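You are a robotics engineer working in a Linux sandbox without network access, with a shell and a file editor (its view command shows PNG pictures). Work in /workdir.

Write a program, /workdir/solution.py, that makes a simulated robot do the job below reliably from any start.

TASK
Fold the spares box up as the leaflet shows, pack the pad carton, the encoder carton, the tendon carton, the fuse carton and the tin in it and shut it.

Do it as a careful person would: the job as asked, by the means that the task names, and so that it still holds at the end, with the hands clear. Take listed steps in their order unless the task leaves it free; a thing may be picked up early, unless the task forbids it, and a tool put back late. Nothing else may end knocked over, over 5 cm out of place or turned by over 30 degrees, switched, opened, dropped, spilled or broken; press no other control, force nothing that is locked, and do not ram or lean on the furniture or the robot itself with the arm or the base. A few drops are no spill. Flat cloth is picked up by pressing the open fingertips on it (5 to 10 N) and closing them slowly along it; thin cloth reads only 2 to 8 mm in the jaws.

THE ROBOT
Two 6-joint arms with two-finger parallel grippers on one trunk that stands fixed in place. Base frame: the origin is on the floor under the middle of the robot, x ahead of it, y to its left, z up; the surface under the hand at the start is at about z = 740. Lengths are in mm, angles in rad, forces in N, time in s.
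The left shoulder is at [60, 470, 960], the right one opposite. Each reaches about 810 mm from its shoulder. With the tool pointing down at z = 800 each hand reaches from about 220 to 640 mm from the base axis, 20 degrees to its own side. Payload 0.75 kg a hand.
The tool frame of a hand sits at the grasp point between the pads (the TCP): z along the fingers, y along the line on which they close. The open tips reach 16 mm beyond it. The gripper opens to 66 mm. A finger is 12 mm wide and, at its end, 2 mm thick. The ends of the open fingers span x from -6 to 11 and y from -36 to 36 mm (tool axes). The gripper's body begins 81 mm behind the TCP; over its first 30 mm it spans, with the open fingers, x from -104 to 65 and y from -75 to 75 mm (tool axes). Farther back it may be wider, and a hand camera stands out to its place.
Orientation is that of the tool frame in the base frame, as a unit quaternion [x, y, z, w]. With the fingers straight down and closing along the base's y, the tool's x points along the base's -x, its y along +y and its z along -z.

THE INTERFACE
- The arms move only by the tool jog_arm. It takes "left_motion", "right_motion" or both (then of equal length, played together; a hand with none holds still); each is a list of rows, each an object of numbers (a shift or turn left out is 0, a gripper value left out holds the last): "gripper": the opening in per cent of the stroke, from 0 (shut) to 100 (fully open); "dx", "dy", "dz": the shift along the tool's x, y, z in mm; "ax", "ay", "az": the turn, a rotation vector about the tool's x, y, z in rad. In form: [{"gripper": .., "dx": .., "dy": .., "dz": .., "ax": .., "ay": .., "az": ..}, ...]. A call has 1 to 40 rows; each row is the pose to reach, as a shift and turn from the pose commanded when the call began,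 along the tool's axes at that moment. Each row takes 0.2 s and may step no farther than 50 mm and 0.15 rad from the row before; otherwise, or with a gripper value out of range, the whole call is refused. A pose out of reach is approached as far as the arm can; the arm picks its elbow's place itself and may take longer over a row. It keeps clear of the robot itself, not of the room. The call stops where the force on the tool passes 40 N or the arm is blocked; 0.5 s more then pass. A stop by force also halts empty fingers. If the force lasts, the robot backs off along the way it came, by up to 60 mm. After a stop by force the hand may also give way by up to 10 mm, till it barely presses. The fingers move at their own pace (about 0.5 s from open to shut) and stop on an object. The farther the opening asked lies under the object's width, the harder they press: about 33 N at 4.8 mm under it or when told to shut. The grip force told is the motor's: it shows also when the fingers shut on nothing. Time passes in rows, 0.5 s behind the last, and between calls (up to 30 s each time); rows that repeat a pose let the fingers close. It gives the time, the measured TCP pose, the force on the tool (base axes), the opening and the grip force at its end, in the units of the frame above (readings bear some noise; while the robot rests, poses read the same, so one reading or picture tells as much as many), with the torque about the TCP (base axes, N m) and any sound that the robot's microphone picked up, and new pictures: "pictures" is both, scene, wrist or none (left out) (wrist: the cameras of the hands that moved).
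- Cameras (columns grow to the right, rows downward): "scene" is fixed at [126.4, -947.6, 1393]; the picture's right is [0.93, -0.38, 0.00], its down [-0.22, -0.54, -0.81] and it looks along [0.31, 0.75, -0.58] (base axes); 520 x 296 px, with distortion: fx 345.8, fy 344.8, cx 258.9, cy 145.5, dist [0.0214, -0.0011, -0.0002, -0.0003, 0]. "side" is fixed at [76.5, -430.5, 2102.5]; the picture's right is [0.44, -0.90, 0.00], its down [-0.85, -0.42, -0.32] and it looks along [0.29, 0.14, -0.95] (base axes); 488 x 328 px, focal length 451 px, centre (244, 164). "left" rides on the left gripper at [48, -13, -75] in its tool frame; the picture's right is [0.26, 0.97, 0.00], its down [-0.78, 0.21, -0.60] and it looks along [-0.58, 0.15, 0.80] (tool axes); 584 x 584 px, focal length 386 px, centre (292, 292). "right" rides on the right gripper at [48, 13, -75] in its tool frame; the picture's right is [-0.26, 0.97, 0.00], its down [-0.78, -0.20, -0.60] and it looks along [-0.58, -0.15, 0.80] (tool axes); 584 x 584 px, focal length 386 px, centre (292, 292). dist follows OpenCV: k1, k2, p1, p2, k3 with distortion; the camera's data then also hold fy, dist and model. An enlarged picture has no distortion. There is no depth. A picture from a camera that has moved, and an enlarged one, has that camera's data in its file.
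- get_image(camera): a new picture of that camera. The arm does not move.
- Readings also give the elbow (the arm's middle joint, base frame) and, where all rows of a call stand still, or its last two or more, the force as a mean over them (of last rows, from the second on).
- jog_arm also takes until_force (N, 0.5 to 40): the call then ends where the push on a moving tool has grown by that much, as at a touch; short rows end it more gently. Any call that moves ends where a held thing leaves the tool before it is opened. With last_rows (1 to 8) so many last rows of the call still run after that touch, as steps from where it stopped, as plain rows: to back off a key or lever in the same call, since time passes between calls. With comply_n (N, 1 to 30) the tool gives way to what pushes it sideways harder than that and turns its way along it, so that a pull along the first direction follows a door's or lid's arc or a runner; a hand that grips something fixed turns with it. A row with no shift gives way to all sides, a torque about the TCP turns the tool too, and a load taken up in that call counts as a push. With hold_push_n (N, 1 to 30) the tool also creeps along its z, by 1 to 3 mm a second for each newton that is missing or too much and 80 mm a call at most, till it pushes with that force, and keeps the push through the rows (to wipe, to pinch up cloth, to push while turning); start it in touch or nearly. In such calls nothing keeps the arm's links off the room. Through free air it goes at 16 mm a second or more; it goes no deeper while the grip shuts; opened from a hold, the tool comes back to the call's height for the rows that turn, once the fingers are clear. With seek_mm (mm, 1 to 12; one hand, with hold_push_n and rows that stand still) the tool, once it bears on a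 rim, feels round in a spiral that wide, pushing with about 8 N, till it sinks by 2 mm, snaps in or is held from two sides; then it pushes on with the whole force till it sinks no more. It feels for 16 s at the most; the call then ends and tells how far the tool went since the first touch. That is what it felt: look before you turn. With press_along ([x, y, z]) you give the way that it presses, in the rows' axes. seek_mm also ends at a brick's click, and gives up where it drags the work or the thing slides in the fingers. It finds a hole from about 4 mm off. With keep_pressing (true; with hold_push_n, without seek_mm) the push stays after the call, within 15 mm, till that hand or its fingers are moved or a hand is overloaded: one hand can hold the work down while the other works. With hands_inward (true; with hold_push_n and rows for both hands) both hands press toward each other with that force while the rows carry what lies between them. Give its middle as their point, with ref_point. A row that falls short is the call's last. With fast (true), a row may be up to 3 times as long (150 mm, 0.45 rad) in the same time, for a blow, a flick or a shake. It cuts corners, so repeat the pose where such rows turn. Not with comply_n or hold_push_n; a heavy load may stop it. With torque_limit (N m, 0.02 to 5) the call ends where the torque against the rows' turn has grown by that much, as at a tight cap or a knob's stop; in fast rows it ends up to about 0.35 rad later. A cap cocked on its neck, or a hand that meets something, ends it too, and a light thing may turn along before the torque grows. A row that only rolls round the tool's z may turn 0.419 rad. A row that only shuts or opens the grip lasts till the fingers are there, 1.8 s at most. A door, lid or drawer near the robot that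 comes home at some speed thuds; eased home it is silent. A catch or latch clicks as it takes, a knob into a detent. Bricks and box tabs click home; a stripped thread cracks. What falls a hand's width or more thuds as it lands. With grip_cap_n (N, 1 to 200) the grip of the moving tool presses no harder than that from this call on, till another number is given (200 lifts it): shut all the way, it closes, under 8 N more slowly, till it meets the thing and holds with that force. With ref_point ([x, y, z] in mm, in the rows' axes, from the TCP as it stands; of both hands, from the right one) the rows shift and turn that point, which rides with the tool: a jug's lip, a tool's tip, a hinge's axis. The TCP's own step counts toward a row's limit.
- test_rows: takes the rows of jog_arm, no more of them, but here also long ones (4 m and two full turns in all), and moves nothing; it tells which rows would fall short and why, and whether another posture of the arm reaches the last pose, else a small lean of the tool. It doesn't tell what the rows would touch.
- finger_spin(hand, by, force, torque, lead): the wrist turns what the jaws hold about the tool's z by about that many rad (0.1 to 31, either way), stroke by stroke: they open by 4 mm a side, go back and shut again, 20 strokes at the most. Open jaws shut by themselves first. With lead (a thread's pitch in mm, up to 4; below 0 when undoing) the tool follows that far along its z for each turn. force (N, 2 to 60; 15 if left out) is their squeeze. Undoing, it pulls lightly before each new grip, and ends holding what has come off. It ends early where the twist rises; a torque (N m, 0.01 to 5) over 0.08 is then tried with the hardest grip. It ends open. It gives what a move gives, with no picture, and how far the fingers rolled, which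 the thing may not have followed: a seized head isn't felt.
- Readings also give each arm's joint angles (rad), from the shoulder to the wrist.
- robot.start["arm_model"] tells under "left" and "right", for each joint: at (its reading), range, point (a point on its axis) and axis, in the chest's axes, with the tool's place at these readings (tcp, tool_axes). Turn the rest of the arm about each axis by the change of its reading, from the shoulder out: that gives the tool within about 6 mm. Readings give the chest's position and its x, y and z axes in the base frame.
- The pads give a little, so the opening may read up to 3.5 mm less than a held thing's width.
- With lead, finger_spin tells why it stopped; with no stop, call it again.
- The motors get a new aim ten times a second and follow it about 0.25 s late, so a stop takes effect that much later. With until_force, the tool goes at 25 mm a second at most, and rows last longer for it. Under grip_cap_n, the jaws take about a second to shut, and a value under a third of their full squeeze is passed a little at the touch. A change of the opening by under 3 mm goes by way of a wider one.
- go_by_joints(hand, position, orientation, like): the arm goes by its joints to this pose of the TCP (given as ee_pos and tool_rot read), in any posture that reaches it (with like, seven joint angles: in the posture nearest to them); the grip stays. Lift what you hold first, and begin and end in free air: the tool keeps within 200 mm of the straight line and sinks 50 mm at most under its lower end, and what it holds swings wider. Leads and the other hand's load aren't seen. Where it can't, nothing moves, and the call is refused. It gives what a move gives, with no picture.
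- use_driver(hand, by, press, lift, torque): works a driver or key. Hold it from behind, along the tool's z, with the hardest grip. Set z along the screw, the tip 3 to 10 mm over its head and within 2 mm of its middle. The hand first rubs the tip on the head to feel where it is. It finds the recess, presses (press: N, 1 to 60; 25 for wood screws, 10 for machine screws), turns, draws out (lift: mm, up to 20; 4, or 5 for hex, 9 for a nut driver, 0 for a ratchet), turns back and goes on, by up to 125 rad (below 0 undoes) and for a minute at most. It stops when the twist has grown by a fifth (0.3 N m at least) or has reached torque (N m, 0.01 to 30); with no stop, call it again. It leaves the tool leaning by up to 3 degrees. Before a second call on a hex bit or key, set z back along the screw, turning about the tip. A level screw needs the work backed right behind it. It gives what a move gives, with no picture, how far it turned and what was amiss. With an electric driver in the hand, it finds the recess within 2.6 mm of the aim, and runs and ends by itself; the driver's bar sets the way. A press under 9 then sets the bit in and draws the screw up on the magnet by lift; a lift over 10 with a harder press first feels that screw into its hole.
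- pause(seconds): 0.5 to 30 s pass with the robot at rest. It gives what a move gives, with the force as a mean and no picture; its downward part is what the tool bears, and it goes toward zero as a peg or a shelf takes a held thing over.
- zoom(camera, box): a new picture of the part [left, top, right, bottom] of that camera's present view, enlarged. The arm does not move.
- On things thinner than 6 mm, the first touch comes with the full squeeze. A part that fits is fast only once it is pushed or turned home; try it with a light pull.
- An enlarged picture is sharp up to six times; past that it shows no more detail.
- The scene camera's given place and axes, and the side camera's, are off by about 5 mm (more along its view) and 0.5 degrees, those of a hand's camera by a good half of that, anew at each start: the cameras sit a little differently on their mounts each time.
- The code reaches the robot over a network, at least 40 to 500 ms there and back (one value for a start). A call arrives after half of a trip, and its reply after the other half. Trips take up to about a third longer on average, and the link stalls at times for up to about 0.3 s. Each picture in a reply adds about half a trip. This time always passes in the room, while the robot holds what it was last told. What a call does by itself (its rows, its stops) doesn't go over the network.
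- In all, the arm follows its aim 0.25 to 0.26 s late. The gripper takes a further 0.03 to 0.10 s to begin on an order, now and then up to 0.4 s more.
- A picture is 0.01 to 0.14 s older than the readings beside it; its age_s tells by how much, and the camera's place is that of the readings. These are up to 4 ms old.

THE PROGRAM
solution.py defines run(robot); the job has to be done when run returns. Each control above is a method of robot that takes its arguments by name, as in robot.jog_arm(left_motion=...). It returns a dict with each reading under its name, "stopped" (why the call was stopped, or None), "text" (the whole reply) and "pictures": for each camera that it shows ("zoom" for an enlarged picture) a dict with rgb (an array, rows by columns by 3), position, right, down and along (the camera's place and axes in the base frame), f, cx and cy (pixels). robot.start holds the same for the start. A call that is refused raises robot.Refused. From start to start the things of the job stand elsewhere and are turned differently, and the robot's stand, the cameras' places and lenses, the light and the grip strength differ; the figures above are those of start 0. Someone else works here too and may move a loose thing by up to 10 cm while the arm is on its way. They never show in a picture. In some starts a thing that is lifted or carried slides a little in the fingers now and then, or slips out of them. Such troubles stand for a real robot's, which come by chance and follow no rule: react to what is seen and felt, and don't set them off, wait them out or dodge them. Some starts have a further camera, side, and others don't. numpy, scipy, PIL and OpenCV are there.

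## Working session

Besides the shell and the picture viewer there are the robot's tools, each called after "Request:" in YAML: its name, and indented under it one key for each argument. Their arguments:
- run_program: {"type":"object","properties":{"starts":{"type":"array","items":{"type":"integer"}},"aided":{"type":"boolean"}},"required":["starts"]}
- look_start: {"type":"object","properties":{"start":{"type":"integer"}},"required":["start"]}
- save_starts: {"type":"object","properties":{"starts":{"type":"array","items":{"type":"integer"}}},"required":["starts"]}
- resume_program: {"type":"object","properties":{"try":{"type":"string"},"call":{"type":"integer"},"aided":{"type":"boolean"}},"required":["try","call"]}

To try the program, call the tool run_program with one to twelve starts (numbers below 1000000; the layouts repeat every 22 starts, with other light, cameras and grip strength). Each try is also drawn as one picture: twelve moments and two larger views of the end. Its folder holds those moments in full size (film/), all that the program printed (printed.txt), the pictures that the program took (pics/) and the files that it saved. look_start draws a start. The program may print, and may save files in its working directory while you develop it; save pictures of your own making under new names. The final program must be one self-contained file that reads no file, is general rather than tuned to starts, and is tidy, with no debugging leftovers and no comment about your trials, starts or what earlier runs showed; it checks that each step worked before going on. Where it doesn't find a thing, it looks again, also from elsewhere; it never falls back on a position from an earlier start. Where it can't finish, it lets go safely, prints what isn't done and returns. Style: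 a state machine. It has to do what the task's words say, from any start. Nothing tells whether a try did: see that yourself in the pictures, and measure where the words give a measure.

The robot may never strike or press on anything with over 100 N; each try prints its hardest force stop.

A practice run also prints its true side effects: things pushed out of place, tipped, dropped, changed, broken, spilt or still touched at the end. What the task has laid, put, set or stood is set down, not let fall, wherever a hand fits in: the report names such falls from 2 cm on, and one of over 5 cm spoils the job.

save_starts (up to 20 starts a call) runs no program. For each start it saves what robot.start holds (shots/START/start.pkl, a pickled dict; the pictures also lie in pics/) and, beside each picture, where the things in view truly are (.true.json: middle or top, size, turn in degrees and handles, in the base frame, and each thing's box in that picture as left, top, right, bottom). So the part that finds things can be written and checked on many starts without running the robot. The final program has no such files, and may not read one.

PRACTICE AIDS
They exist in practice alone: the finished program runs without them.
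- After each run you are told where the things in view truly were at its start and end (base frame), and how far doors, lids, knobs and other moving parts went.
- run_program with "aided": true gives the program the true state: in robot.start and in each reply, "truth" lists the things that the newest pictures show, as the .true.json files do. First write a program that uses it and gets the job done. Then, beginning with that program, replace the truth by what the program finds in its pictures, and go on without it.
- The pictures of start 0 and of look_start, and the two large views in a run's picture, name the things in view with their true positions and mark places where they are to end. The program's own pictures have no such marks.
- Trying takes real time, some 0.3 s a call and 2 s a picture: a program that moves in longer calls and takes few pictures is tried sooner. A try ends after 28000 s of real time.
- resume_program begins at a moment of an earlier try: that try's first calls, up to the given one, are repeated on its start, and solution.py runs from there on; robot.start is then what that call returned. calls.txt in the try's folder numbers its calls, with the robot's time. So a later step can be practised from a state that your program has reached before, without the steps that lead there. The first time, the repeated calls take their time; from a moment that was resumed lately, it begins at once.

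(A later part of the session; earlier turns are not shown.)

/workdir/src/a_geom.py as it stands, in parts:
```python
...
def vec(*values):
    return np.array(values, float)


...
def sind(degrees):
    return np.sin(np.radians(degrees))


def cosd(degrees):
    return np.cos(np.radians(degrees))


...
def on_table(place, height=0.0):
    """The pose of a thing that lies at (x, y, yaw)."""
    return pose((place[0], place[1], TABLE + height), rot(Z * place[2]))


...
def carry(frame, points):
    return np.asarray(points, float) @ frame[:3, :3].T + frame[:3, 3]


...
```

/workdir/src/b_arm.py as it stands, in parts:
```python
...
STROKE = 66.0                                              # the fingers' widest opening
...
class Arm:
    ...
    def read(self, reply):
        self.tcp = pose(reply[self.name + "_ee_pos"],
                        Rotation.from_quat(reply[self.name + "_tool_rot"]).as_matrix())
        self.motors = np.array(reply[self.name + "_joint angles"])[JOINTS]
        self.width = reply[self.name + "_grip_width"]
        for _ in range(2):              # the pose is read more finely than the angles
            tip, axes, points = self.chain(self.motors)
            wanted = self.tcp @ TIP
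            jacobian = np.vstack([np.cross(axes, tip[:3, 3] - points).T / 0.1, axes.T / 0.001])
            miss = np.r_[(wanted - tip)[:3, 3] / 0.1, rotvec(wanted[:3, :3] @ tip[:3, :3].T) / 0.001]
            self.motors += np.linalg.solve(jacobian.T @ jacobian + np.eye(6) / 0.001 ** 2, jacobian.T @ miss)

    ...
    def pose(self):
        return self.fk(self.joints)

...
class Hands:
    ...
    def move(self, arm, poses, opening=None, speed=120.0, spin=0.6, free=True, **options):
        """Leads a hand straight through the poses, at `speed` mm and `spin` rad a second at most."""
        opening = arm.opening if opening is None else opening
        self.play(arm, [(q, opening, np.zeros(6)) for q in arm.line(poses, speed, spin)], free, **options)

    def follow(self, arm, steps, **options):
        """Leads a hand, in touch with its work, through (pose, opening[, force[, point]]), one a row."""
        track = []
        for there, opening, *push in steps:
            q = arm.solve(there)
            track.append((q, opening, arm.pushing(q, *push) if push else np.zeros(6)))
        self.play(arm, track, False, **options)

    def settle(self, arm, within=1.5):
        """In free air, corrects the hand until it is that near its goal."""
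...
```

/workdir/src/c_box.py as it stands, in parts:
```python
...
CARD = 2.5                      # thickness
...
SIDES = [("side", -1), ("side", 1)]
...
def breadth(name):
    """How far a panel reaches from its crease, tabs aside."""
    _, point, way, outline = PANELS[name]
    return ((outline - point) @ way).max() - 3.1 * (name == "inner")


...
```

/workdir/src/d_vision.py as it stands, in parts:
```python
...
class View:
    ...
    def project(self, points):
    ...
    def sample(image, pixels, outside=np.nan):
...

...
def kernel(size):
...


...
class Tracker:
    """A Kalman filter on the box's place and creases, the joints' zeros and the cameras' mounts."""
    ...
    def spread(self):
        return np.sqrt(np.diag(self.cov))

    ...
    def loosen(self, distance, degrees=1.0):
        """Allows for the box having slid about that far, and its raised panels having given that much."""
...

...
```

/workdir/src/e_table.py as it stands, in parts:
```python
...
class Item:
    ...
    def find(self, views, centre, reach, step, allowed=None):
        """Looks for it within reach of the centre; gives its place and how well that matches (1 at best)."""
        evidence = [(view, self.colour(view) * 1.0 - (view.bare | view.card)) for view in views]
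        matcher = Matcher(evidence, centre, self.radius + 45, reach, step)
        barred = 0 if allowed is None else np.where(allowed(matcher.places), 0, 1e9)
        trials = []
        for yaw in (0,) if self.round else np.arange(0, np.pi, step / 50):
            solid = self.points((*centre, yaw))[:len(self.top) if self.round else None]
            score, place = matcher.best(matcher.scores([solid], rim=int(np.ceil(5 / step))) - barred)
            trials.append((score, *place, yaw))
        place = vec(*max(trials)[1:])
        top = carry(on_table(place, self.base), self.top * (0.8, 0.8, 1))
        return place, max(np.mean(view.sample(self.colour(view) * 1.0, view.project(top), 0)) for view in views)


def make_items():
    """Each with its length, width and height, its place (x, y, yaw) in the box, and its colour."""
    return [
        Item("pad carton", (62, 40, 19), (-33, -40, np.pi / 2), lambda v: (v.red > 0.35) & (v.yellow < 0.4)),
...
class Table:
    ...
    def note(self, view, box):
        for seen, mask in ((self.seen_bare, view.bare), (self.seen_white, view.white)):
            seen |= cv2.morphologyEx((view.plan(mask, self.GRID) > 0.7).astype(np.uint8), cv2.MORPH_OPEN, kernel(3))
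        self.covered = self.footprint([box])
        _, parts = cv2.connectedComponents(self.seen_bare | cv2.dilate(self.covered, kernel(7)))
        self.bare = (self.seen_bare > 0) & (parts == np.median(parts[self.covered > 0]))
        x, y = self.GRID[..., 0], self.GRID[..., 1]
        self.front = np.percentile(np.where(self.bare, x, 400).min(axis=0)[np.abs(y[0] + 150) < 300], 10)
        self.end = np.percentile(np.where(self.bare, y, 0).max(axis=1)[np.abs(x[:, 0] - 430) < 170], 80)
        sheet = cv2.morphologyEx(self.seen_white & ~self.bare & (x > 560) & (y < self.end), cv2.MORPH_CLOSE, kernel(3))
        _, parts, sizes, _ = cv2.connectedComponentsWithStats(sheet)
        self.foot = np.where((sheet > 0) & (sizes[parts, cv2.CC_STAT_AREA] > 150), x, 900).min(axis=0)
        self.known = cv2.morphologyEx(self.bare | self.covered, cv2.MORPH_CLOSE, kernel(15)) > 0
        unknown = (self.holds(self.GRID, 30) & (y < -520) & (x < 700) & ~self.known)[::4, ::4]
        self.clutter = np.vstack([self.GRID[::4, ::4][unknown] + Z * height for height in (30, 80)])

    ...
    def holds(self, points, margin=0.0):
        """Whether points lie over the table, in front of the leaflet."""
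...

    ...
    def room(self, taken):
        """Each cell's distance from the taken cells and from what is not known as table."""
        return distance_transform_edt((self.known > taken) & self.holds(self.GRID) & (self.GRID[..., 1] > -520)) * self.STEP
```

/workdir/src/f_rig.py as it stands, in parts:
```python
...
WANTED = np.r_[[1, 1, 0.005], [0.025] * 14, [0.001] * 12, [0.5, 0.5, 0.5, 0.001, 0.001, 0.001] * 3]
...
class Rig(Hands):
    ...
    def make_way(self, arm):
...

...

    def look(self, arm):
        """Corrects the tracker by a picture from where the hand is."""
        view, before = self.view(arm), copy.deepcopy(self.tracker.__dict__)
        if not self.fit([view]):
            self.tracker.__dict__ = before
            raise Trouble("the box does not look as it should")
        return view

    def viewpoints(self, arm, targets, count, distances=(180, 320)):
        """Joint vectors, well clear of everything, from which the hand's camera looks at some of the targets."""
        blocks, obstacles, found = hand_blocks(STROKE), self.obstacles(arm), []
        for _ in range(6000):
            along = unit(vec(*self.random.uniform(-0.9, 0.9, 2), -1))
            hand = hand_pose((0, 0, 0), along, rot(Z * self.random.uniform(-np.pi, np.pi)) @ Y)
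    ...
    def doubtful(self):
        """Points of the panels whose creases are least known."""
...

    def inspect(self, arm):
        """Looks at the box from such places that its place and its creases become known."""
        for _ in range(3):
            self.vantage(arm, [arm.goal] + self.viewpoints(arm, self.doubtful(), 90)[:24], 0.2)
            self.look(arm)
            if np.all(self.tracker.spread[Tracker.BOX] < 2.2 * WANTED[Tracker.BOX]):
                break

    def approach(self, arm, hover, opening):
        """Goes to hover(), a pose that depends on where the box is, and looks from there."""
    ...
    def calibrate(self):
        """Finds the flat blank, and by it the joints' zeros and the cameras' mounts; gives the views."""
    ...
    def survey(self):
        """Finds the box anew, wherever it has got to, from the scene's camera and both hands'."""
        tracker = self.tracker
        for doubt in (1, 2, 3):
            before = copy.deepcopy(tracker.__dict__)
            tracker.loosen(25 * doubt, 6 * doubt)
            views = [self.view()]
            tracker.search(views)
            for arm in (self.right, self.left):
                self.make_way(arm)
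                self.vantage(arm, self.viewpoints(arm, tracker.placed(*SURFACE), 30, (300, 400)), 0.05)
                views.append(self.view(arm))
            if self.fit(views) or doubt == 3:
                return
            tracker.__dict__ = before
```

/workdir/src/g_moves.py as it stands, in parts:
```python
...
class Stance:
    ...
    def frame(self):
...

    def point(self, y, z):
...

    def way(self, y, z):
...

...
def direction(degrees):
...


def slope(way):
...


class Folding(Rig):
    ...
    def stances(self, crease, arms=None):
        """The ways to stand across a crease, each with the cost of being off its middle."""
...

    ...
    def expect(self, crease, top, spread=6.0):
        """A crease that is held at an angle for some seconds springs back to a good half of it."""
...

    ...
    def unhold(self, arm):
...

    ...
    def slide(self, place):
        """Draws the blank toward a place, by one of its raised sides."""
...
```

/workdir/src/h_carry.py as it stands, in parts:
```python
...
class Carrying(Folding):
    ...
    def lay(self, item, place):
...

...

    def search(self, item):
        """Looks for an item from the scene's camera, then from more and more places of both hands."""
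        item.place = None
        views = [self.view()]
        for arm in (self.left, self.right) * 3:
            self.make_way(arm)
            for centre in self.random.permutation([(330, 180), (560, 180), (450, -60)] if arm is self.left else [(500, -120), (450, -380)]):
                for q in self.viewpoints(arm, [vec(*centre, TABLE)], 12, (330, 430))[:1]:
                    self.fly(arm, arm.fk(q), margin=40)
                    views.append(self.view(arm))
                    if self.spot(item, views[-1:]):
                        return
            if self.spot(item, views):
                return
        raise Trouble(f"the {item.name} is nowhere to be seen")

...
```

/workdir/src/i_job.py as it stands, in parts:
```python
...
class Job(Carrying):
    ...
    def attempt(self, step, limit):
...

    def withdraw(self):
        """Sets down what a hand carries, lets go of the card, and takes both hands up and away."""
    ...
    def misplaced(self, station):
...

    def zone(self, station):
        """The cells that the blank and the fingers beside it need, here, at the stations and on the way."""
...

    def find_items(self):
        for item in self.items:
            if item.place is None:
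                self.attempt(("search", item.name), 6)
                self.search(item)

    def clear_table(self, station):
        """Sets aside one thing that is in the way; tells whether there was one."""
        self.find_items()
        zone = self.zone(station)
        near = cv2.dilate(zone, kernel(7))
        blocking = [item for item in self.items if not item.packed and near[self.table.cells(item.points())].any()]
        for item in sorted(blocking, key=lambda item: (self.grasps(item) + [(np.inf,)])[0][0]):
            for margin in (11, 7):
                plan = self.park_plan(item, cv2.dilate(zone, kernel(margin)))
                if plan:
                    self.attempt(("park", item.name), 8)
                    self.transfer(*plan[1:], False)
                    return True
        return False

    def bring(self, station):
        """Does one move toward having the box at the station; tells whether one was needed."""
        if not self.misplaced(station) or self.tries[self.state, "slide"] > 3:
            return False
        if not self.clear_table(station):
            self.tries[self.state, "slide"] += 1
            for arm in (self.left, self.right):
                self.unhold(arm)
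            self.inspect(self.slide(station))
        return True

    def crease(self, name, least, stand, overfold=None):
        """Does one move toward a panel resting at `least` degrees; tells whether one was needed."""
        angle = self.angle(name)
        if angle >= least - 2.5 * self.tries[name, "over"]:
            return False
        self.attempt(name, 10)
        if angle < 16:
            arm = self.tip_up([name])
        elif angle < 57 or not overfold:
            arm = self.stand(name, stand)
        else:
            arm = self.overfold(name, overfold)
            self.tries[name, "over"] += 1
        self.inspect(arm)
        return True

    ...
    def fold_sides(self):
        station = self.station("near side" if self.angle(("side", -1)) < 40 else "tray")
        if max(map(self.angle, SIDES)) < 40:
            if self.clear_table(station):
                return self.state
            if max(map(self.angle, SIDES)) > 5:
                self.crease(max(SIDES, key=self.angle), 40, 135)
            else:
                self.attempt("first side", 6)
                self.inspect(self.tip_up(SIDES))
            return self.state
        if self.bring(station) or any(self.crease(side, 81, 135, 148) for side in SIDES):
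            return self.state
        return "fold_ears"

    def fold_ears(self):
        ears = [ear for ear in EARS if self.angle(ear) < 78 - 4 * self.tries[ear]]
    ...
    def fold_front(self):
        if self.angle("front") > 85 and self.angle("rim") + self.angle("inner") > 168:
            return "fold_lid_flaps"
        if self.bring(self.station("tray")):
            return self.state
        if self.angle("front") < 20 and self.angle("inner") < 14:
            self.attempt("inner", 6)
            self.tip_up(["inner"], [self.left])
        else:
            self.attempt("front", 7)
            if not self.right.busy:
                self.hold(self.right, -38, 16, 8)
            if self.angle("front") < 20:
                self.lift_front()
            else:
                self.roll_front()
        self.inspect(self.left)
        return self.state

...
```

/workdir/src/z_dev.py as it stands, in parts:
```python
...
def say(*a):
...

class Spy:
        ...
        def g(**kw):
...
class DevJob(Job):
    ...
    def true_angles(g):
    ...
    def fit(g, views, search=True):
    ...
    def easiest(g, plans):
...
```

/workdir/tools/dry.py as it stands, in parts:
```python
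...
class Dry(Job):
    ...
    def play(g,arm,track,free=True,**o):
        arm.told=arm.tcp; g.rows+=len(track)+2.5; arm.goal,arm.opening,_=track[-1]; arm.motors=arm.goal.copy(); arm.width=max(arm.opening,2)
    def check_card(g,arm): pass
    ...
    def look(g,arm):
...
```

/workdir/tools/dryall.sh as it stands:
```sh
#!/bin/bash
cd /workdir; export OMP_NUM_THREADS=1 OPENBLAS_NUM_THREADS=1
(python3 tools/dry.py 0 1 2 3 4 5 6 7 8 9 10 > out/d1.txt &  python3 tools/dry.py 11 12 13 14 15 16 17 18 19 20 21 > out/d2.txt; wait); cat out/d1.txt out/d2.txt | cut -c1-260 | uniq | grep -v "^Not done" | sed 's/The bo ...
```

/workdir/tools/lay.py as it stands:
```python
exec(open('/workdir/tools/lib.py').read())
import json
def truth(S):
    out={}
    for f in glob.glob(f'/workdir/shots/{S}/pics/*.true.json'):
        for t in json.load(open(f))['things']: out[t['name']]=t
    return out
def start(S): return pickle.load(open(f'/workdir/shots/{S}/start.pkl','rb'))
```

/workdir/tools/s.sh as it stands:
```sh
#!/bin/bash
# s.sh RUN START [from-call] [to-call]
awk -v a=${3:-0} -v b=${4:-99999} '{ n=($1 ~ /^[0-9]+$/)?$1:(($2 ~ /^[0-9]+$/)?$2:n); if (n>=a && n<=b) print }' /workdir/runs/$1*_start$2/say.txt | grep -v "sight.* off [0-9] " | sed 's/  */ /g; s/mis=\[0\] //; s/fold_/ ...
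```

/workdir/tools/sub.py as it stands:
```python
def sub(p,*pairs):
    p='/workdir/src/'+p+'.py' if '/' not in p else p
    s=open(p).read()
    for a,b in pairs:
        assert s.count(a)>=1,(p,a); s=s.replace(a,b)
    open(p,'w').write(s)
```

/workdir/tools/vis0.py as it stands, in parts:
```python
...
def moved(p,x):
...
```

```bash
cd /workdir && cat > ex/tip.py <<'E'
def tip(self, creases, P1=15, cap1=12, P2=13, cap2=7, pull=2, arms=None):
    width, angle = breadth(creases[0]), max(self.angle(creases[0]), 0)
    inset = 14 if width < 45 else 11
    if angle > 4: inset = min(20, 60 - width * cosd(angle))
    span = min(STROKE, inset + width * cosd(angle) + 0.087 * width * sind(angle) + 4)
    force, cap, first = (P1, cap1, -3.2) if angle < 4 else (P2, 9, 0)
    stance, top = self.easiest(
        ((s, top), s.arm, [s.pose(20, 78), s.pose(22, 2, first), s.pose(-inset, 4, top, 28)], cost + (44 - top) / 2)
        for crease in creases for s, cost in self.stances(crease, arms) for top in range(44, 19, -3))
    arm, crease = stance.arm, stance.crease
    self.make_way(arm)
    def tr(tag):
        p = np.linalg.inv(stance.frame); a = p @ arm.pose; A = a[:3, 3] - a[:3, 1] * np.sign(a[1, 1]) * arm.width / 2; r = self.robot.last
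        b = self.robot.fresh.get('spares box'); sh = (stance.frame[:2, 1] @ (np.array(b['centre'][:2]) - b0)) if b else np.nan
        say(f"     {self.robot.n} {tag} A={A[1:]} w={arm.width} g={r[arm.name + '_grasp_force']} F={np.linalg.norm(r[arm.name + '_contact_force']):.0f} ang={self.true_angles().get(crease)} box {sh:.0f}")
    def pinned(tilt, opening, lift=0.0, push=force, pull=0.0, told=None):
        hand = stance.pose(-inset, CARD + lift + 2 * max(0, sind(tilt)), tilt, opening / 2)
        return hand, opening if told is None else told, stance.way(-pull, -push), stance.point(-inset, CARD)
    self.approach(arm, lambda: pinned(0, span, 75)[0], span)
    b0 = np.array(self.robot.truth['spares box']['centre'][:2])
    self.tracker.expect(crease, max(angle + 10, 22), 10)
    self.move(arm, [pinned(first, span, 10)[0]])
    self.settle(arm)
    self.follow(arm, [pinned(first, span, lift, force * share) for lift, share in ((6, 0), (3, 0), (1, 0), (0, 1 / 3), (0, 2 / 3))])
    self.follow(arm, [pinned(first, span - less, told=span - 9) for less in (2, 4, 4)], grip_cap_n=cap); tr('shut')
    inset = arm.width / 2 - (np.linalg.inv(stance.frame) @ arm.pose)[1, 3]
    edges = (inset, 0) + width * direction(np.arange(150.0)).T
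    height = max(0, width * sind(angle) - 2)
    spans = np.sqrt(np.maximum((edges ** 2).sum(axis=1) - height ** 2, 1))
    tilts = np.r_[first + np.cumsum([0.5, 0.5, 0.7, 1, 1.5, 2]), np.arange(first + 9, top, 3), [top] * 8]
    openings = np.interp(np.r_[0, tilts], slope(edges.T) - slope((spans, height)), spans)
    openings = openings[1:] - openings[0] + arm.width
    told = min(openings[-1], np.sqrt(width ** 2 - height ** 2)) - 6
    self.follow(arm, [pinned(t, o, 0, force, 2, told) for t, o in zip(tilts[:8], openings)]); tr(f't={tilts[7]:.0f}')
    for a, b in ((8, 12), (12, 16), (16, 99)):
        if a < len(tilts):
            self.follow(arm, [pinned(t, o, 0, P2, pull, told) for t, o in zip(tilts[a:b], openings[a:b])], grip_cap_n=cap2); tr(f't={tilts[a:b][-1]:.0f}')
    held, wide = arm.width, min(STROKE, arm.width + (8 if angle < 20 else 25))
    self.follow(arm, [pinned(top, held, 0, force / 3, told=held + 4), pinned(top, held, 1, force / 6, told=held + 4),
                      pinned(top, held + 4, 3, 0), pinned(top, wide, 8, 0), pinned(0.8 * top, wide, 20, 0)])
    self.move(arm, [pinned(top / 2, STROKE, 55)[0], pinned(0, STROKE, 75)[0]], STROKE, grip_cap_n=200)
    self.tracker.loosen(5)
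    self.inspect(arm)
    return crease
VAR = [dict(P2=15, cap2=12), dict(P2=13, cap2=7), dict(P2=12, cap2=4), dict(P2=15, cap2=7, pull=5)]
def experiment(g):
    g.calibrate()
    for i in g.items: g.lay(i, vec(*g.robot.truth[i.name]['centre'][:2], np.radians(g.robot.truth[i.name]['yaw']))) if i.name in g.robot.truth else 0
    k = int(abs(g.robot.start['left_ee_pos'][0] * 10))
    for n, c in enumerate([SIDES, [('wing', -1)], [('wing', 1)], ['flap']]):
        v = VAR[(n + k) % 4]
        for rep in range(2):
            say('tip', c, v)
            try: c = [tip(g, c, **v)]
            except Trouble as e: say('TROUBLE', e); g.withdraw(); break
E
./b ex/tip.py
```

```text
2269 lines
```

Request:
run_program:
  starts: [2,14,17]
  aided: true

```text
start 2: the program ran to its end; ended at 243 s after 133 calls; force stops 1, the hardest at 41 N; side effects: none; picture: runs/068_start2/film.png
truly, at the start (base frame, mm): spares box middle [433.0, -151.0, 741.0], turned 176.0 degrees; pad carton middle [326.0, 60.0, 749.0], turned 157.0 degrees; spares box inside top [433.0, -153.0, 743.0], turned 176.0 degrees; encoder carton middle [505.0, 153.0, 750.0], turned 67.0 degrees; tendon carton middle [325.0, 253.0, 749.0], turned 34.0 degrees; fuse carton middle [578.0, 156.0, 749.0], turned -41.0 degrees; tin middle [371.0, 163.0, 749.0], turned -116.0 degrees; spares box right side middle [326.0, -143.0, 741.0], turned to -0.0 degrees (shut 90.0, open 0.0); spares box right front ear middle [335.0, -31.0, 741.0], turned to -0.0 degrees (shut 90.0, open 0.0); spares box front wall middle [441.0, -39.0, 741.0], turned to -0.0 degrees (shut 90.0, open 0.0); spares box right back ear middle [318.0, -255.0, 741.0], turned to 0.0 degrees (shut 90.0, open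 0.0); spares box wall top middle [444.0, -11.0, 741.0], turned to -0.0 degrees (shut 90.0, open 0.0); spares box inner wall middle [446.0, 18.0, 741.0], turned to -0.0 degrees (shut 90.0, open 0.0); spares box back wall middle [424.0, -263.0, 741.0], turned to -0.0 degrees (shut 90.0, open 0.0); spares box left side middle [540.0, -160.0, 741.0], turned to -0.0 degrees (shut 90.0, open 0.0); spares box left front ear middle [548.0, -47.0, 741.0], turned to -0.0 degrees (shut 90.0, open 0.0)
truly, at the end (base frame, mm): spares box middle [438.0, -140.0, 742.0], turned 175.0 degrees; pad carton middle [241.0, 46.0, 749.0], turned 156.0 degrees; spares box inside top [438.0, -142.0, 743.0], turned 175.0 degrees; encoder carton middle [505.0, 153.0, 750.0], turned 67.0 degrees; tendon carton middle [325.0, 253.0, 749.0], turned 34.0 degrees; fuse carton middle [578.0, 156.0, 749.0], turned -41.0 degrees; tin middle [371.0, 163.0, 749.0], turned -116.0 degrees; spares box lid flap middle [412.0, -451.0, 759.0], turned to 57.2 degrees (shut 90.0, open 0.0); spares box lid middle [420.0, -359.0, 741.0], turned to 0.2 degrees (shut 90.0, open 0.0); spares box right lid wing middle [323.0, -354.0, 742.0], turned to 0.4 degrees (shut 90.0, open 0.0); tennis ball middle [546.0, -552.0, 777.0], turned -73.0 degrees; spares box left lid wing middle [515.0, -370.0, 749.0], turned to 23.1 degrees (shut 90.0, open 0.0); small white tray middle [546.0, -552.0, 751.0], turned -73.0 degrees; spares box back wall middle [429.0, -252.0, 742.0], turned to -0.3 degrees (shut 90.0, open 0.0); spares box right back ear middle [328.0, -244.0, 758.0], turned to 0.0 degrees (shut 90.0, open 0.0); spares box left back ear middle [535.0, -261.0, 742.0], turned to 0.0 degrees (shut 90.0, open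 0.0)
truly, parts that move: spares box right side turns from 90 (shut) to 0 (open) degrees: -0 at the start, -0 to 79.6 on the way, 40.2 at the end; spares box right front ear turns from 90 (shut) to 0 (open) degrees: -0 at the start, -0 to -0 on the way, -0 at the end; spares box front wall turns from 90 (shut) to 0 (open) degrees: -0 at the start, -0 to 0.2 on the way, 0.2 at the end; spares box right back ear turns from 90 (shut) to 0 (open) degrees: 0 at the start, 0 to 0.1 on the way, 0 at the end; spares box wall top turns from 90 (shut) to 0 (open) degrees: -0 at the start, -0 to -0 on the way, -0 at the end; spares box inner wall turns from 90 (shut) to 0 (open) degrees: -0 at the start, -0 to -0 on the way, -0 at the end; spares box back wall turns from 90 (shut) to 0 (open) degrees: -0 at the start, -0.3 to 0.1 on the way, -0.3 at the end; spares box left side turns from 90 (shut) to 0 (open) degrees: -0 at the start, -0 to 0.1 on the way, 0.1 at the end

start 14: the program ran to its end; ended at 135 s after 74 calls; force stops 1, the hardest at 42 N; side effects: none; picture: runs/068_start14/film.png
truly, at the start (base frame, mm): spares box middle [352.0, -164.0, 741.0], turned -176.0 degrees; pad carton middle [352.0, 107.0, 749.0], turned 105.0 degrees; spares box inside top [352.0, -166.0, 743.0], turned -176.0 degrees; encoder carton middle [333.0, 206.0, 750.0], turned 29.0 degrees; tendon carton middle [562.0, 183.0, 749.0], turned -138.0 degrees; fuse carton middle [433.0, 133.0, 749.0], turned 119.0 degrees; tin middle [636.0, 120.0, 749.0], turned 178.0 degrees; spares box right side middle [245.0, -172.0, 741.0], turned to -0.0 degrees (shut 90.0, open 0.0); spares box front wall middle [343.0, -52.0, 741.0], turned to -0.0 degrees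 (shut 90.0, open 0.0); spares box right front ear middle [237.0, -60.0, 741.0], turned to -0.0 degrees (shut 90.0, open 0.0); spares box wall top middle [341.0, -23.0, 741.0], turned to -0.0 degrees (shut 90.0, open 0.0); spares box back wall middle [361.0, -276.0, 741.0], turned to -0.0 degrees (shut 90.0, open 0.0); spares box left side middle [459.0, -155.0, 741.0], turned to -0.0 degrees (shut 90.0, open 0.0); spares box inner wall middle [339.0, 5.0, 741.0], turned to -0.0 degrees (shut 90.0, open 0.0); spares box right back ear middle [254.0, -284.0, 741.0], turned to 0.0 degrees (shut 90.0, open 0.0); spares box left front ear middle [450.0, -43.0, 741.0], turned to -0.0 degrees (shut 90.0, open 0.0)
truly, at the end (base frame, mm): spares box middle [339.0, -169.0, 742.0], turned -176.0 degrees; pad carton middle [352.0, 107.0, 749.0], turned 105.0 degrees; spares box inside top [339.0, -171.0, 743.0], turned -176.0 degrees; encoder carton middle [333.0, 206.0, 750.0], turned 29.0 degrees; tendon carton middle [562.0, 183.0, 749.0], turned -138.0 degrees; fuse carton middle [433.0, 133.0, 749.0], turned 119.0 degrees; tin middle [636.0, 120.0, 749.0], turned 178.0 degrees; spares box lid middle [356.0, -387.0, 741.0], turned to 0.0 degrees (shut 90.0, open 0.0); spares box right lid wing middle [260.0, -398.0, 742.0], turned to 0.0 degrees (shut 90.0, open 0.0); spares box lid flap middle [364.0, -489.0, 742.0], turned to 0.1 degrees (shut 90.0, open 0.0); spares box back wall middle [348.0, -281.0, 742.0], turned to -0.0 degrees (shut 90.0, open 0.0); spares box left lid wing middle [453.0, -383.0, 742.0], turned to 0.1 degrees (shut 90.0, open 0.0); spares box right back ear middle [241.0, -289.0, 742.0], turned to 0.0 degrees (shut 90.0, open 0.0); spares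 box left back ear middle [450.0, -272.0, 755.0], turned to 0.1 degrees (shut 90.0, open 0.0); spares box right side middle [232.0, -177.0, 742.0], turned to 0.0 degrees (shut 90.0, open 0.0); spares box left side middle [442.0, -161.0, 755.0], turned to 31.2 degrees (shut 90.0, open 0.0)
truly, parts that move: spares box right side turns from 90 (shut) to 0 (open) degrees: -0 at the start, -0 to -0 on the way, 0 at the end; spares box front wall turns from 90 (shut) to 0 (open) degrees: -0 at the start, -0 to 0.4 on the way, 0.3 at the end; spares box right front ear turns from 90 (shut) to 0 (open) degrees: -0 at the start, -0 to 0.3 on the way, 0.3 at the end; spares box wall top turns from 90 (shut) to 0 (open) degrees: -0 at the start, -0 to -0 on the way, -0 at the end; spares box back wall turns from 90 (shut) to 0 (open) degrees: -0 at the start, -0 to 0.2 on the way, -0 at the end; spares box left side turns from 90 (shut) to 0 (open) degrees: -0 at the start, -0 to 63.1 on the way, 31.2 at the end; spares box inner wall turns from 90 (shut) to 0 (open) degrees: -0 at the start, -0 to -0 on the way, -0 at the end; spares box right back ear turns from 90 (shut) to 0 (open) degrees: 0 at the start, 0 to 0 on the way, 0 at the end

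start 17: the program ran to its end; ended at 257 s after 146 calls; force stops 0; side effects: none; picture: runs/068_start17/film.png
truly, at the start (base frame, mm): spares box middle [453.0, -50.0, 741.0], turned 165.0 degrees; pad carton middle [388.0, 205.0, 749.0], turned -142.0 degrees; spares box inside top [453.0, -52.0, 743.0], turned 165.0 degrees; encoder carton middle [493.0, 217.0, 750.0], turned 27.0 degrees; tendon carton middle [521.0, 286.0, 749.0], turned -173.0 degrees; fuse carton middle [578.0, 198.0, 749.0], turned 121.0 degrees; tin middle [651.0, 190.0, 749.0], turned 60.0 degrees; spares box right side middle [350.0, -23.0, 741.0], turned to -0.0 degrees (shut 90.0, open 0.0); spares box right back ear middle [322.0, -131.0, 741.0], turned to 0.0 degrees (shut 90.0, open 0.0); spares box right front ear middle [379.0, 86.0, 741.0], turned to -0.0 degrees (shut 90.0, open 0.0); spares box inner wall middle [497.0, 114.0, 741.0], turned to -0.0 degrees (shut 90.0, open 0.0); spares box back wall middle [425.0, -158.0, 741.0], turned to -0.0 degrees (shut 90.0, open 0.0); spares box wall top middle [489.0, 87.0, 741.0], turned to -0.0 degrees (shut 90.0, open 0.0); spares box front wall middle [482.0, 59.0, 741.0], turned to -0.0 degrees (shut 90.0, open 0.0); spares box right lid wing middle [303.0, -241.0, 741.0], turned to 0.0 degrees (shut 90.0, open 0.0); spares box lid middle [398.0, -262.0, 741.0], turned to 0.0 degrees (shut 90.0, open 0.0)
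truly, at the end (base frame, mm): spares box middle [445.0, -27.0, 742.0], turned 163.0 degrees; pad carton middle [388.0, 205.0, 749.0], turned -142.0 degrees; spares box inside top [445.0, -28.0, 743.0], turned 163.0 degrees; encoder carton middle [493.0, 217.0, 750.0], turned 27.0 degrees; tendon carton middle [521.0, 286.0, 749.0], turned -173.0 degrees; fuse carton middle [578.0, 198.0, 749.0], turned 121.0 degrees; tin middle [651.0, 190.0, 749.0], turned 60.0 degrees; spares box lid flap middle [352.0, -326.0, 758.0], turned to 52.5 degrees (shut 90.0, open 0.0); spares box right lid wing middle [294.0, -213.0, 758.0], turned to 54.0 degrees (shut 90.0, open 0.0); spares box lid middle [380.0, -236.0, 741.0], turned to 0.2 degrees (shut 90.0, open 0.0); spares box left lid wing middle [469.0, -267.0, 752.0], turned to 30.3 degrees (shut 90.0, open 0.0); spares box back wall middle [412.0, -134.0, 742.0], turned to -0.2 degrees (shut 90.0, open 0.0); spares box right back ear middle [310.0, -102.0, 742.0], turned to 0.2 degrees (shut 90.0, open 0.0); spares box left back ear middle [514.0, -165.0, 742.0], turned to 0.2 degrees (shut 90.0, open 0.0); spares box right side middle [343.0, 5.0, 742.0], turned to 0.1 degrees (shut 90.0, open 0.0); tennis ball middle [551.0, -534.0, 777.0], turned -73.0 degrees
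truly, parts that move: spares box right side turns from 90 (shut) to 0 (open) degrees: -0 at the start, -0 to 11.6 on the way, 0.1 at the end; spares box right back ear turns from 90 (shut) to 0 (open) degrees: 0 at the start, 0 to 0.2 on the way, 0.2 at the end; spares box right front ear turns from 90 (shut) to 0 (open) degrees: -0 at the start, -0 to -0 on the way, -0 at the end; spares box inner wall turns from 90 (shut) to 0 (open) degrees: -0 at the start, -0 to -0 on the way, -0 at the end; spares box back wall turns from 90 (shut) to 0 (open) degrees: -0 at the start, -0.6 to 0.2 on the way, -0.2 at the end; spares box wall top turns from 90 (shut) to 0 (open) degrees: -0 at the start, -0 to -0 on the way, -0 at the end; spares box front wall turns from 90 (shut) to 0 (open) degrees: -0 at the start, -0 to 0.2 on the way, 0.2 at the end; spares box right lid wing turns from 90 (shut) to 0 (open) degrees: 0 at the start, 0 to 103 on the way, 54 at the end
```

```bash
cd /workdir && for s in 2 14 17; do echo == $s; sed -n '15,$p' runs/068_start$s/say.txt | sed 's/box \[.*\] err \[[^]]*\]//; s/  */ /g; s/mis=\[[0-9]*\]//' | awk '/^tip/{printf "\n%s\n",$0; next} /stance/{printf "%s\n",$0; next} {printf "%s |",$0}' | sed 's/ [0-9]* look r *|//; s/ [0-9]* t=/ t/g' | cut -c1-520; done
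```

```text
== 2

tip [('side', -1), ('side', 1)] {'P2': 13, 'cap2': 7}
 stance r s- 0 0 44
 40 shut A=[-6.4 2.2] w=59.3 g=8.2 F=30 ang=0.1 box 3 | t9 A=[-6.3 2.5] w=58.8 g=9.7 F=28 ang=13.2 box 3 | t21 A=[-6.2 2.9] w=57.6 g=6.7 F=31 ang=27.0 box 3 | t33 A=[-6.2 3.2] w=55.9 g=6.2 F=27 ang=41.3 box 3 | t44 A=[-2.6 3.6] w=51.4 g=6.1 F=28 ang=51.1 box 2 | 48 look r  s-=22(24) |
tip [('side', -1)] {'P2': 13, 'cap2': 7}
 stance r s- 0 0 44
 50 look r  s-=23 | 54 shut A=[-13.2 2.4] w=59.4 g=8.7 F=22 ang=23.5 box 1 | t12 A=[-13.1 2.7] w=57.1 g=6.4 F=24 ang=39.3 box 1 | t24 A=[-13.1 3.1] w=54.0 g=7.8 F=27 ang=54.5 box 1 | t36 A=[-11.8 3.6] w=49.8 g=6.5 F=27 ang=69.8 box 1 | t44 A=[-11.6 3.6] w=47.4 g=4.9 F=27 ang=79.6 box 1 | 62 look r  s-=40 |
tip [('wing', -1)] {'P2': 12, 'cap2': 4}
 stance r w- -215 0 44
 64 look r  s-=41 | STOP 69 stopped in row 2 (right hand): the force on the tool passed its limit at 41 N (the reading [[0.5, 0.4, -0.6], [-2.5, -1.3, 1.5]] |TROUBLE stopped in row 2 (right hand): the force on the tool passed its limit at 41 N (the readings are from after the stop); the commanded pose is now the measured one |69 t=136 get_ready withdraw |
tip [('wing', 1)] {'P2': 15, 'cap2': 7, 'pull': 5}
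 stance r w+ -235 3 23
 75 look r  s-=41 w-=22~10(0) | 79 shut A=[-12.9 3.6] w=57.5 g=9.1 F=26 ang=0.3 box 0 | t9 A=[-13. 3.7] w=56.3 g=9.8 F=29 ang=15.5 box 0 | t21 A=[-13.8 4.1] w=54.7 g=5.6 F=31 ang=31.7 box 0 | t23 A=[-13.8 4.2] w=54.5 g=5.2 F=30 ang=34.3 box 0 | t23 A=[-14. 4.2] w=54.5 g=4.8 F=29 ang=34.3 box 0 | 87 look r  w+=13 s-=40 w-=21~10(0) | 89 look r  w+=13 s-=40 |
tip [('wing', 1)] {'P2': 15, 'cap2': 7, 'pull': 5}
 stance r w+ -225 3 23
 91 look r  w+=12 s-=40 | 95 shut A=[-17.7 3.1] w=60.3 g=5.7 F=30 ang=13.7 box 0 | t12 A=[-18. 3.8] w=58.2 g=7.6 F=32 ang=31.3 box 0 | t23 A=[-18. 4.] w=55.5 g=5.7 F=30 ang=47.0 box 0 | t23 A=[-18. 4.] w=55.5 g=5.6 F=28 ang=47.0 box 0 | t23 A=[-18. 4.] w=55.5 g=5.1 F=30 ang=47.1 box 0 | 103 look r  w+=23 s-=40 |
tip ['flap'] {'P2': 15, 'cap2': 12}
 stance r flap 0 3 44
 105 look r  w+=23 s-=40 | 110 shut A=[-12. 3.5] w=57.6 g=10.0 F=36 ang=0.4 box 3 | t9 A=[-12. 3.8] w=56.4 g=9.3 F=31 ang=15.4 box 3 | t21 A=[-11.7 3.8] w=54.9 g=9.1 F=28 ang=32.0 box 3 | t33 A=[-11. 4.3] w=51.9 g=7.3 F=29 ang=47.2 box 3 | t44 A=[1.7 4.9] w=40.9 g=8.0 F=24 ang=49.8 box 2 | 118 look r  flap=26 w+=22 s-=40 |
tip ['flap'] {'P2': 15, 'cap2': 12}
 stance r flap 0 3 44
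 120 look r  flap=26 w+=23 s-=40 | 125 shut A=[-21.1 3.5] w=58.9 g=8.8 F=30 ang=25.3 box 0 | t12 A=[-20.9 4. ] w=54.8 g=7.9 F=28 ang=44.8 box 0 | t24 A=[-20.4 4.3] w=37.2 g=1.8 F=18 ang=85.2 box 0 | t36 A=[-20.1 4.4] w=32.6 g=0.0 F=18 ang=100.5 box 0 | t44 A=[-19.8 4.6] w=31.4 g=0.1 F=21 ang=107.0 box 0 | 133 look r  flap=58 w+=24 s-=40 |END 133 get_ready t=243 real=402 cpu=20 flap=58 w+=24 s-=40 |
== 14

tip [('side', -1), ('side', 1)] {'P2': 15, 'cap2': 12}
 stance r s+ 0 3 44
 39 shut A=[-5.3 1.5] w=58.3 g=4.6 F=29 ang=0.1 box 1 | t9 A=[-5. 1.4] w=56.3 g=9.8 F=32 ang=12.1 box 1 | t21 A=[-5.3 1.8] w=55.6 g=9.7 F=31 ang=26.0 box 1 | t33 A=[-5.4 2.2] w=54.6 g=9.2 F=27 ang=39.4 box 1 | t44 A=[-4.6 2.7] w=46.3 g=0.0 F=22 ang=19.0 box -2 | 47 look r  s+=18 |
tip [('side', 1)] {'P2': 15, 'cap2': 12}
 stance r s+ 0 3 44
 49 look r  s+=19 | 54 shut A=[-10.2 1.4] w=57.3 g=1.0 F=30 ang=19.0 box 0 | t12 A=[-10.2 1.8] w=55.1 g=7.9 F=31 ang=33.4 box 0 | t24 A=[-10. 1.9] w=53.2 g=9.5 F=29 ang=48.2 box 0 | t36 A=[-8.5 2.8] w=49.4 g=9.2 F=23 ang=61.5 box 0 | t44 A=[-8.8 3.4] w=44.2 g=6.9 F=23 ang=63.1 box -8 | 62 look r  s+=32 |
tip [('wing', -1)] {'P2': 13, 'cap2': 7}
TROUBLE no hand can reach the work |62 t=117 get_ready withdraw |
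tip [('wing', 1)] {'P2': 12, 'cap2': 4}
TROUBLE no hand can reach the work |63 t=121 get_ready withdraw |
tip ['flap'] {'P2': 15, 'cap2': 7, 'pull': 5}
 stance r flap 0 3 44
 65 look r  s+=32 | STOP 70 stopped in row 3 (right hand): the force on the tool passed its limit at 42 N (the reading [[0.9, -0.6, -0.4], [0.5, -3.6, 2.5]] |TROUBLE stopped in row 3 (right hand): the force on the tool passed its limit at 42 N (the readings are from after the stop); the commanded pose is now the measured one |70 t=129 get_ready withdraw |END 74 get_ready t=135 real=230 cpu=15 flap=22~10(0) s+=32 |
== 17

tip [('side', -1), ('side', 1)] {'P2': 12, 'cap2': 4}
 stance r s- -36 0 44
 37 shut A=[-3.2 3.1] w=57.4 g=1.0 F=32 ang=0.0 box 1 | t9 A=[-0.6 2.9] w=53.4 g=11.3 F=26 ang=11.6 box 3 | t21 A=[-0.6 3.5] w=46.1 g=0.1 F=20 ang=0.1 box 3 | t33 A=[-0.2 3.9] w=42.7 g=0.0 F=19 ang=0.1 box 4 | t44 A=[-0.8 4.3] w=42.1 g=0.0 F=20 ang=0.1 box 4 | 45 look r   |
tip [('side', -1)] {'P2': 12, 'cap2': 4}
 stance r s- -36 0 44
 51 shut A=[-2.2 3.2] w=56.8 g=0.0 F=28 ang=0.1 box 0 | t9 A=[1.3 3.1] w=50.7 g=11.6 F=23 ang=11.0 box 3 | t21 A=[1.8 3.3] w=43.7 g=0.1 F=21 ang=0.1 box 4 | t33 A=[1.5 3.9] w=42.8 g=0.0 F=18 ang=0.1 box 4 | t44 A=[1.1 4.3] w=42.3 g=0.0 F=20 ang=0.1 box 4 | 59 look r   |
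tip [('wing', -1)] {'P2': 15, 'cap2': 7, 'pull': 5}
 stance r w- -225 0 44
 65 shut A=[-5.4 2.7] w=53.0 g=0.4 F=28 ang=0.0 box 0 | t9 A=[-2.6 2.7] w=47.8 g=11.3 F=22 ang=12.4 box 3 | t21 A=[-2.7 3.1] w=46.9 g=6.0 F=24 ang=26.1 box 3 | t33 A=[-3. 3.3] w=45.8 g=5.2 F=28 ang=39.5 box 3 | t44 A=[-3.5 4. ] w=44.2 g=6.1 F=26 ang=52.0 box 2 | 73 look r  w-=24 |
tip [('wing', -1)] {'P2': 15, 'cap2': 7, 'pull': 5}
 stance r w- -225 0 44
 75 look r  w-=24 | 81 shut A=[-18.1 2.6] w=57.2 g=2.6 F=26 ang=23.9 box 1 | t12 A=[-18.2 2.8] w=53.8 g=7.9 F=29 ang=41.1 box 1 | t24 A=[-18.5 3.1] w=50.2 g=6.3 F=28 ang=59.6 box 1 | t36 A=[-18.8 3.6] w=44.6 g=5.1 F=32 ang=78.0 box 1 | t44 A=[-18.9 4.1] w=32.5 g=0.0 F=25 ang=103.0 box 1 | 89 look r  w-=55 |
tip [('wing', 1)] {'P2': 15, 'cap2': 12}
 stance r w+ -235 3 44
 91 look r  w-=55 | 94 shut A=[-11.2 2. ] w=56.3 g=8.1 F=25 ang=0.2 box 1 | t9 A=[-11.3 2.6] w=55.1 g=11.4 F=29 ang=15.5 box 1 | t21 A=[-11.6 2.7] w=53.7 g=10.4 F=28 ang=31.3 box 1 | t33 A=[-8.6 2.8] w=34.9 g=0.0 F=19 ang=17.8 box 0 | t44 A=[-9.6 3.2] w=34.3 g=0.1 F=19 ang=17.8 box 0 | 102 look r  w+=18 w-=55 |
tip [('wing', 1)] {'P2': 15, 'cap2': 12}
 stance r w+ -235 3 44
 104 look r  w+=17 w-=55 | 109 shut A=[-20.7 2.2] w=62.1 g=8.6 F=28 ang=18.2 box 0 | t12 A=[-21. 2.6] w=59.5 g=8.3 F=26 ang=36.8 box 0 | t24 A=[-19.1 3.3] w=50.8 g=8.4 F=21 ang=52.6 box -1 | t36 A=[-18.7 2.9] w=39.3 g=4.7 F=19 ang=55.0 box -9 | t44 A=[-18.3 3.7] w=38.1 g=6.1 F=19 ang=62.5 box -9 | 117 look r  w+=30 w-=55 |
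tip ['flap'] {'P2': 13, 'cap2': 7}
 stance r flap 0 3 44
 119 look r  w+=30 w-=55 | 124 shut A=[-7. 2.6] w=55.3 g=5.6 F=27 ang=0.4 box 2 | t9 A=[-4.3 2.4] w=50.1 g=11.1 F=22 ang=13.8 box 4 | t21 A=[-4.3 3.1] w=49.0 g=5.3 F=18 ang=28.4 box 4 | t33 A=[-3.8 3.4] w=47.0 g=4.3 F=18 ang=42.1 box 4 | t44 A=[0.5 4.2] w=39.3 g=5.5 F=16 ang=47.2 box -0 | 132 look r  flap=25(22) w+=30 w-=55 |
tip ['flap'] {'P2': 13, 'cap2': 7}
 stance r flap 0 3 44
 134 look r  flap=24(22) w+=29 w-=55 | 138 shut A=[-20.3 2.5] w=60.5 g=8.5 F=23 ang=22.6 box 1 | t12 A=[-20.4 2.6] w=57.4 g=7.6 F=22 ang=41.6 box 1 | t24 A=[-20.8 3.2] w=52.7 g=6.0 F=23 ang=60.9 box 1 | t36 A=[-20.5 3.5] w=43.4 g=2.5 F=20 ang=85.1 box 1 | t44 A=[-14.7 3.5] w=30.8 g=0.0 F=18 ang=98.3 box -2 | 146 look r  flap=53 w+=29(30) w-=54 |END 146 get_ready t=257 real=428 cpu=20 flap=53 w+=29(30) w-=54 |
```

```bash
cd /workdir && export OMP_NUM_THREADS=1 OPENBLAS_NUM_THREADS=1
python3 - <<'E'
exec(open('/workdir/tools/sub.py').read())
s=open('src/g_moves.py').read()
i=s.index('        inset = 14 if width < 45 else 11\n'); j=s.index('        stance, top = self.easiest(\n            ((s, top), s.arm, [s.pose(20, 78)')
s=s[:i]+'''        first, cap = (-3.2, 11) if angle < 4 else (0, 9)
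        inset = min(20, 62 - width * cosd(angle) - 0.087 * width * sind(angle))
        span = min(STROKE, inset + width * cosd(angle) + 0.087 * width * sind(angle) + 4)
'''+s[j:]
i=s.index('        def pinned(tilt, opening, lift=0.0, push=force, pull=0.0, told=None):'); j=s.index('        held, wide = arm.width')
s=s[:i]+'''        def pinned(tilt, opening, lift=0.0, push=0.0, pull=0.0, told=None):
            hand = stance.pose(-inset, CARD + lift + 2 * max(0, sind(tilt)), tilt, opening / 2)
            return hand, opening if told is None else told, stance.way(-pull, -push), stance.point(-inset, CARD)

        self.approach(arm, lambda: pinned(0, span, 75)[0], span)
        self.tracker.expect(crease, angle + 18, 12)
        self.move(arm, [pinned(first, span, 10)[0]])
        self.settle(arm)
        self.follow(arm, [pinned(first, span, lift, push) for lift, push in ((6, 0), (3, 0), (1.5, 0), (0.5, 3), (0.5, 6))])
        force = np.clip(6 + 29 - arm.force, 8, 14)
        self.follow(arm, [pinned(first, span - less, 0.5, force, told=span - 9) for less in (2, 4, 4)], grip_cap_n=cap)
        force = np.clip(force + 31 - arm.force, 8, 14)
        inset = arm.width / 2 - (np.linalg.inv(stance.frame) @ arm.pose)[1, 3]
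        edges = (inset, 0) + width * direction(np.arange(150.0)).T
        height = max(0, width * sind(angle) - 2)
        spans = np.sqrt(np.maximum((edges ** 2).sum(axis=1) - height ** 2, 1))
        tilts = np.r_[first + np.cumsum([0.5, 0.5, 0.7, 1, 1.5, 2]), np.arange(first + 9, top, 3), [top] * 12]
        openings = np.interp(np.r_[0, tilts], slope(edges.T) - slope((spans, height)), spans)
        openings = openings[1:] - openings[0] + arm.width
        told = min(openings[-1], np.sqrt(width ** 2 - height ** 2)) - 6
        steps = [pinned(tilt, opening, 0, force, 2.5, told) for tilt, opening in zip(tilts, openings)]
        self.follow(arm, steps[:8])
        self.follow(arm, steps[8:], grip_cap_n=7)
'''+s[j:]
open('src/g_moves.py','w').write(s)
sub('b_arm',("""        self.width = reply[self.name + "_grip_width"]
""","""        self.width = reply[self.name + "_grip_width"]
        self.force = np.linalg.norm(reply[self.name + "_contact_force"])
"""))
sub('e_table',("(y < -520) & (x < 700)","(y < -440) & (x < 700)"),("self.GRID[..., 1] > -520","self.GRID[..., 1] > -480"),
("""        place = vec(*max(trials)[1:])
        top = carry(on_table(place, self.base), self.top * (0.8, 0.8, 1))
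        return place, max(np.mean(view.sample(self.colour(view) * 1.0, view.project(top), 0)) for view in views)
""","""        place = vec(*max(trials)[1:])
        return place, max(self.share(view, self.colour(view), place) for view in views)

    def share(self, view, mask, place):
        \"\"\"How much of its top, if it lay at the place, would be in the view's mask.\"\"\"
        top = carry(on_table(place, self.base), self.top * (0.8, 0.8, 1))
        return np.mean(view.sample(mask * 1.0, view.project(top), 0))
"""))
sub('f_rig',("""            if self.fit(views) or doubt == 3:
                return
            tracker.__dict__ = before""","""            if self.fit(views) or doubt == 3:
                break
            tracker.__dict__ = before
        if not self.known():
            self.inspect(self.left if self.doubtful()[:, 1].mean() > 0 else self.right)"""),
("""            if np.all(self.tracker.spread[Tracker.BOX] < 2.2 * WANTED[Tracker.BOX]):
                break
""","""            if self.known():
                break

    def known(self):
        return np.all(self.tracker.spread[Tracker.BOX] < 2.2 * WANTED[Tracker.BOX])
"""),
("""        \"\"\"Looks at the box from such places that its place and its creases become known.\"\"\"
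""","""        \"\"\"Looks at the box from such places that its place and its creases become known.\"\"\"
        self.make_way(arm)
"""))
sub('h_carry',("""    def search(self, item):""","""    def look(self, arm):
        \"\"\"Also notices things that someone has moved.\"\"\"
        view = super().look(arm)
        for item in self.items:
            if item.place is not None and not item.packed and item.share(view, item.colour(view), item.place) < 0.2:
                place, quality = item.find([view], item.place[:2], 110, 5, lambda places: self.table.holds(places, 5))
                if quality > 0.75:
                    self.lay(item, place)
                elif item.share(view, view.bare, item.place) > 0.9:
                    item.place = None
        return view

    def search(self, item):"""))
sub('i_job',("if angle < 16:","if angle < 30:"),('self.angle("inner") < 14','self.angle("inner") < 17'),
("""        if not self.misplaced(station) or self.tries[self.state, "slide"] > 3:
            return False
        if not self.clear_table(station):
            self.tries[self.state, "slide"] += 1
            for arm in (self.left, self.right):
                self.unhold(arm)
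            self.inspect(self.slide(station))
        return True
""","""        if self.clear_table(station):
            return True
        if not self.misplaced(station) or self.tries[self.state, "slide"] > 3:
            return False
        self.tries[self.state, "slide"] += 1
        self.release()
        self.inspect(self.slide(station))
        return True

    def release(self):
        for arm in (self.left, self.right):
            self.unhold(arm)
"""),
("""                self.attempt(("search", item.name), 6)
""","""                self.attempt(("search", item.name), 6)
                self.release()
"""),
("""                    self.attempt(("park", item.name), 8)
""","""                    self.attempt(("park", item.name), 8)
                    self.release()
"""),
("""        zone = self.zone(station)
        near = cv2.dilate(zone, kernel(7))
""","""        zone = self.zone(station)
        near = cv2.dilate(zone, kernel(5))
"""),("for margin in (11, 7):","for margin in (13, 9):"))
s=open('tools/dry.py').read().replace("arm.told=arm.tcp; g.rows","arm.force=20; arm.told=arm.tcp; g.rows"); open('tools/dry.py','w').write(s)
E
python3 tools/dry.py -v 15 | grep -v strain | cut -c1-150
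```

```text
== 15    ten l lean 0 [416. 139.]->[510. 205.] cost 0
   pad l lean 0 [287.   0.]->[285. 220.] cost 0
   enc l lean 10 [380.  30.]->[600. 205.] cost 2
   fus l lean 36 [547.  55.]->[585. 115.] cost 0
   pad l lean 20 [285. 220.]->[341. -82.] cost 2
   enc l lean 36 [600. 205.]->[402. -92.] cost 1
   ten l lean 0 [510. 205.]->[341.  -9.] cost 1
   tin r lean 28 [607. -98.]->[402. -41.] cost 2
   fus l lean 36 [585. 115.]->[495. 190.] cost 0
   fus l lean 10 [495. 190.]->[402.   1.] cost 1
The box is folded, packed and shut.
   t=951 cpu=16 moves=10 
```

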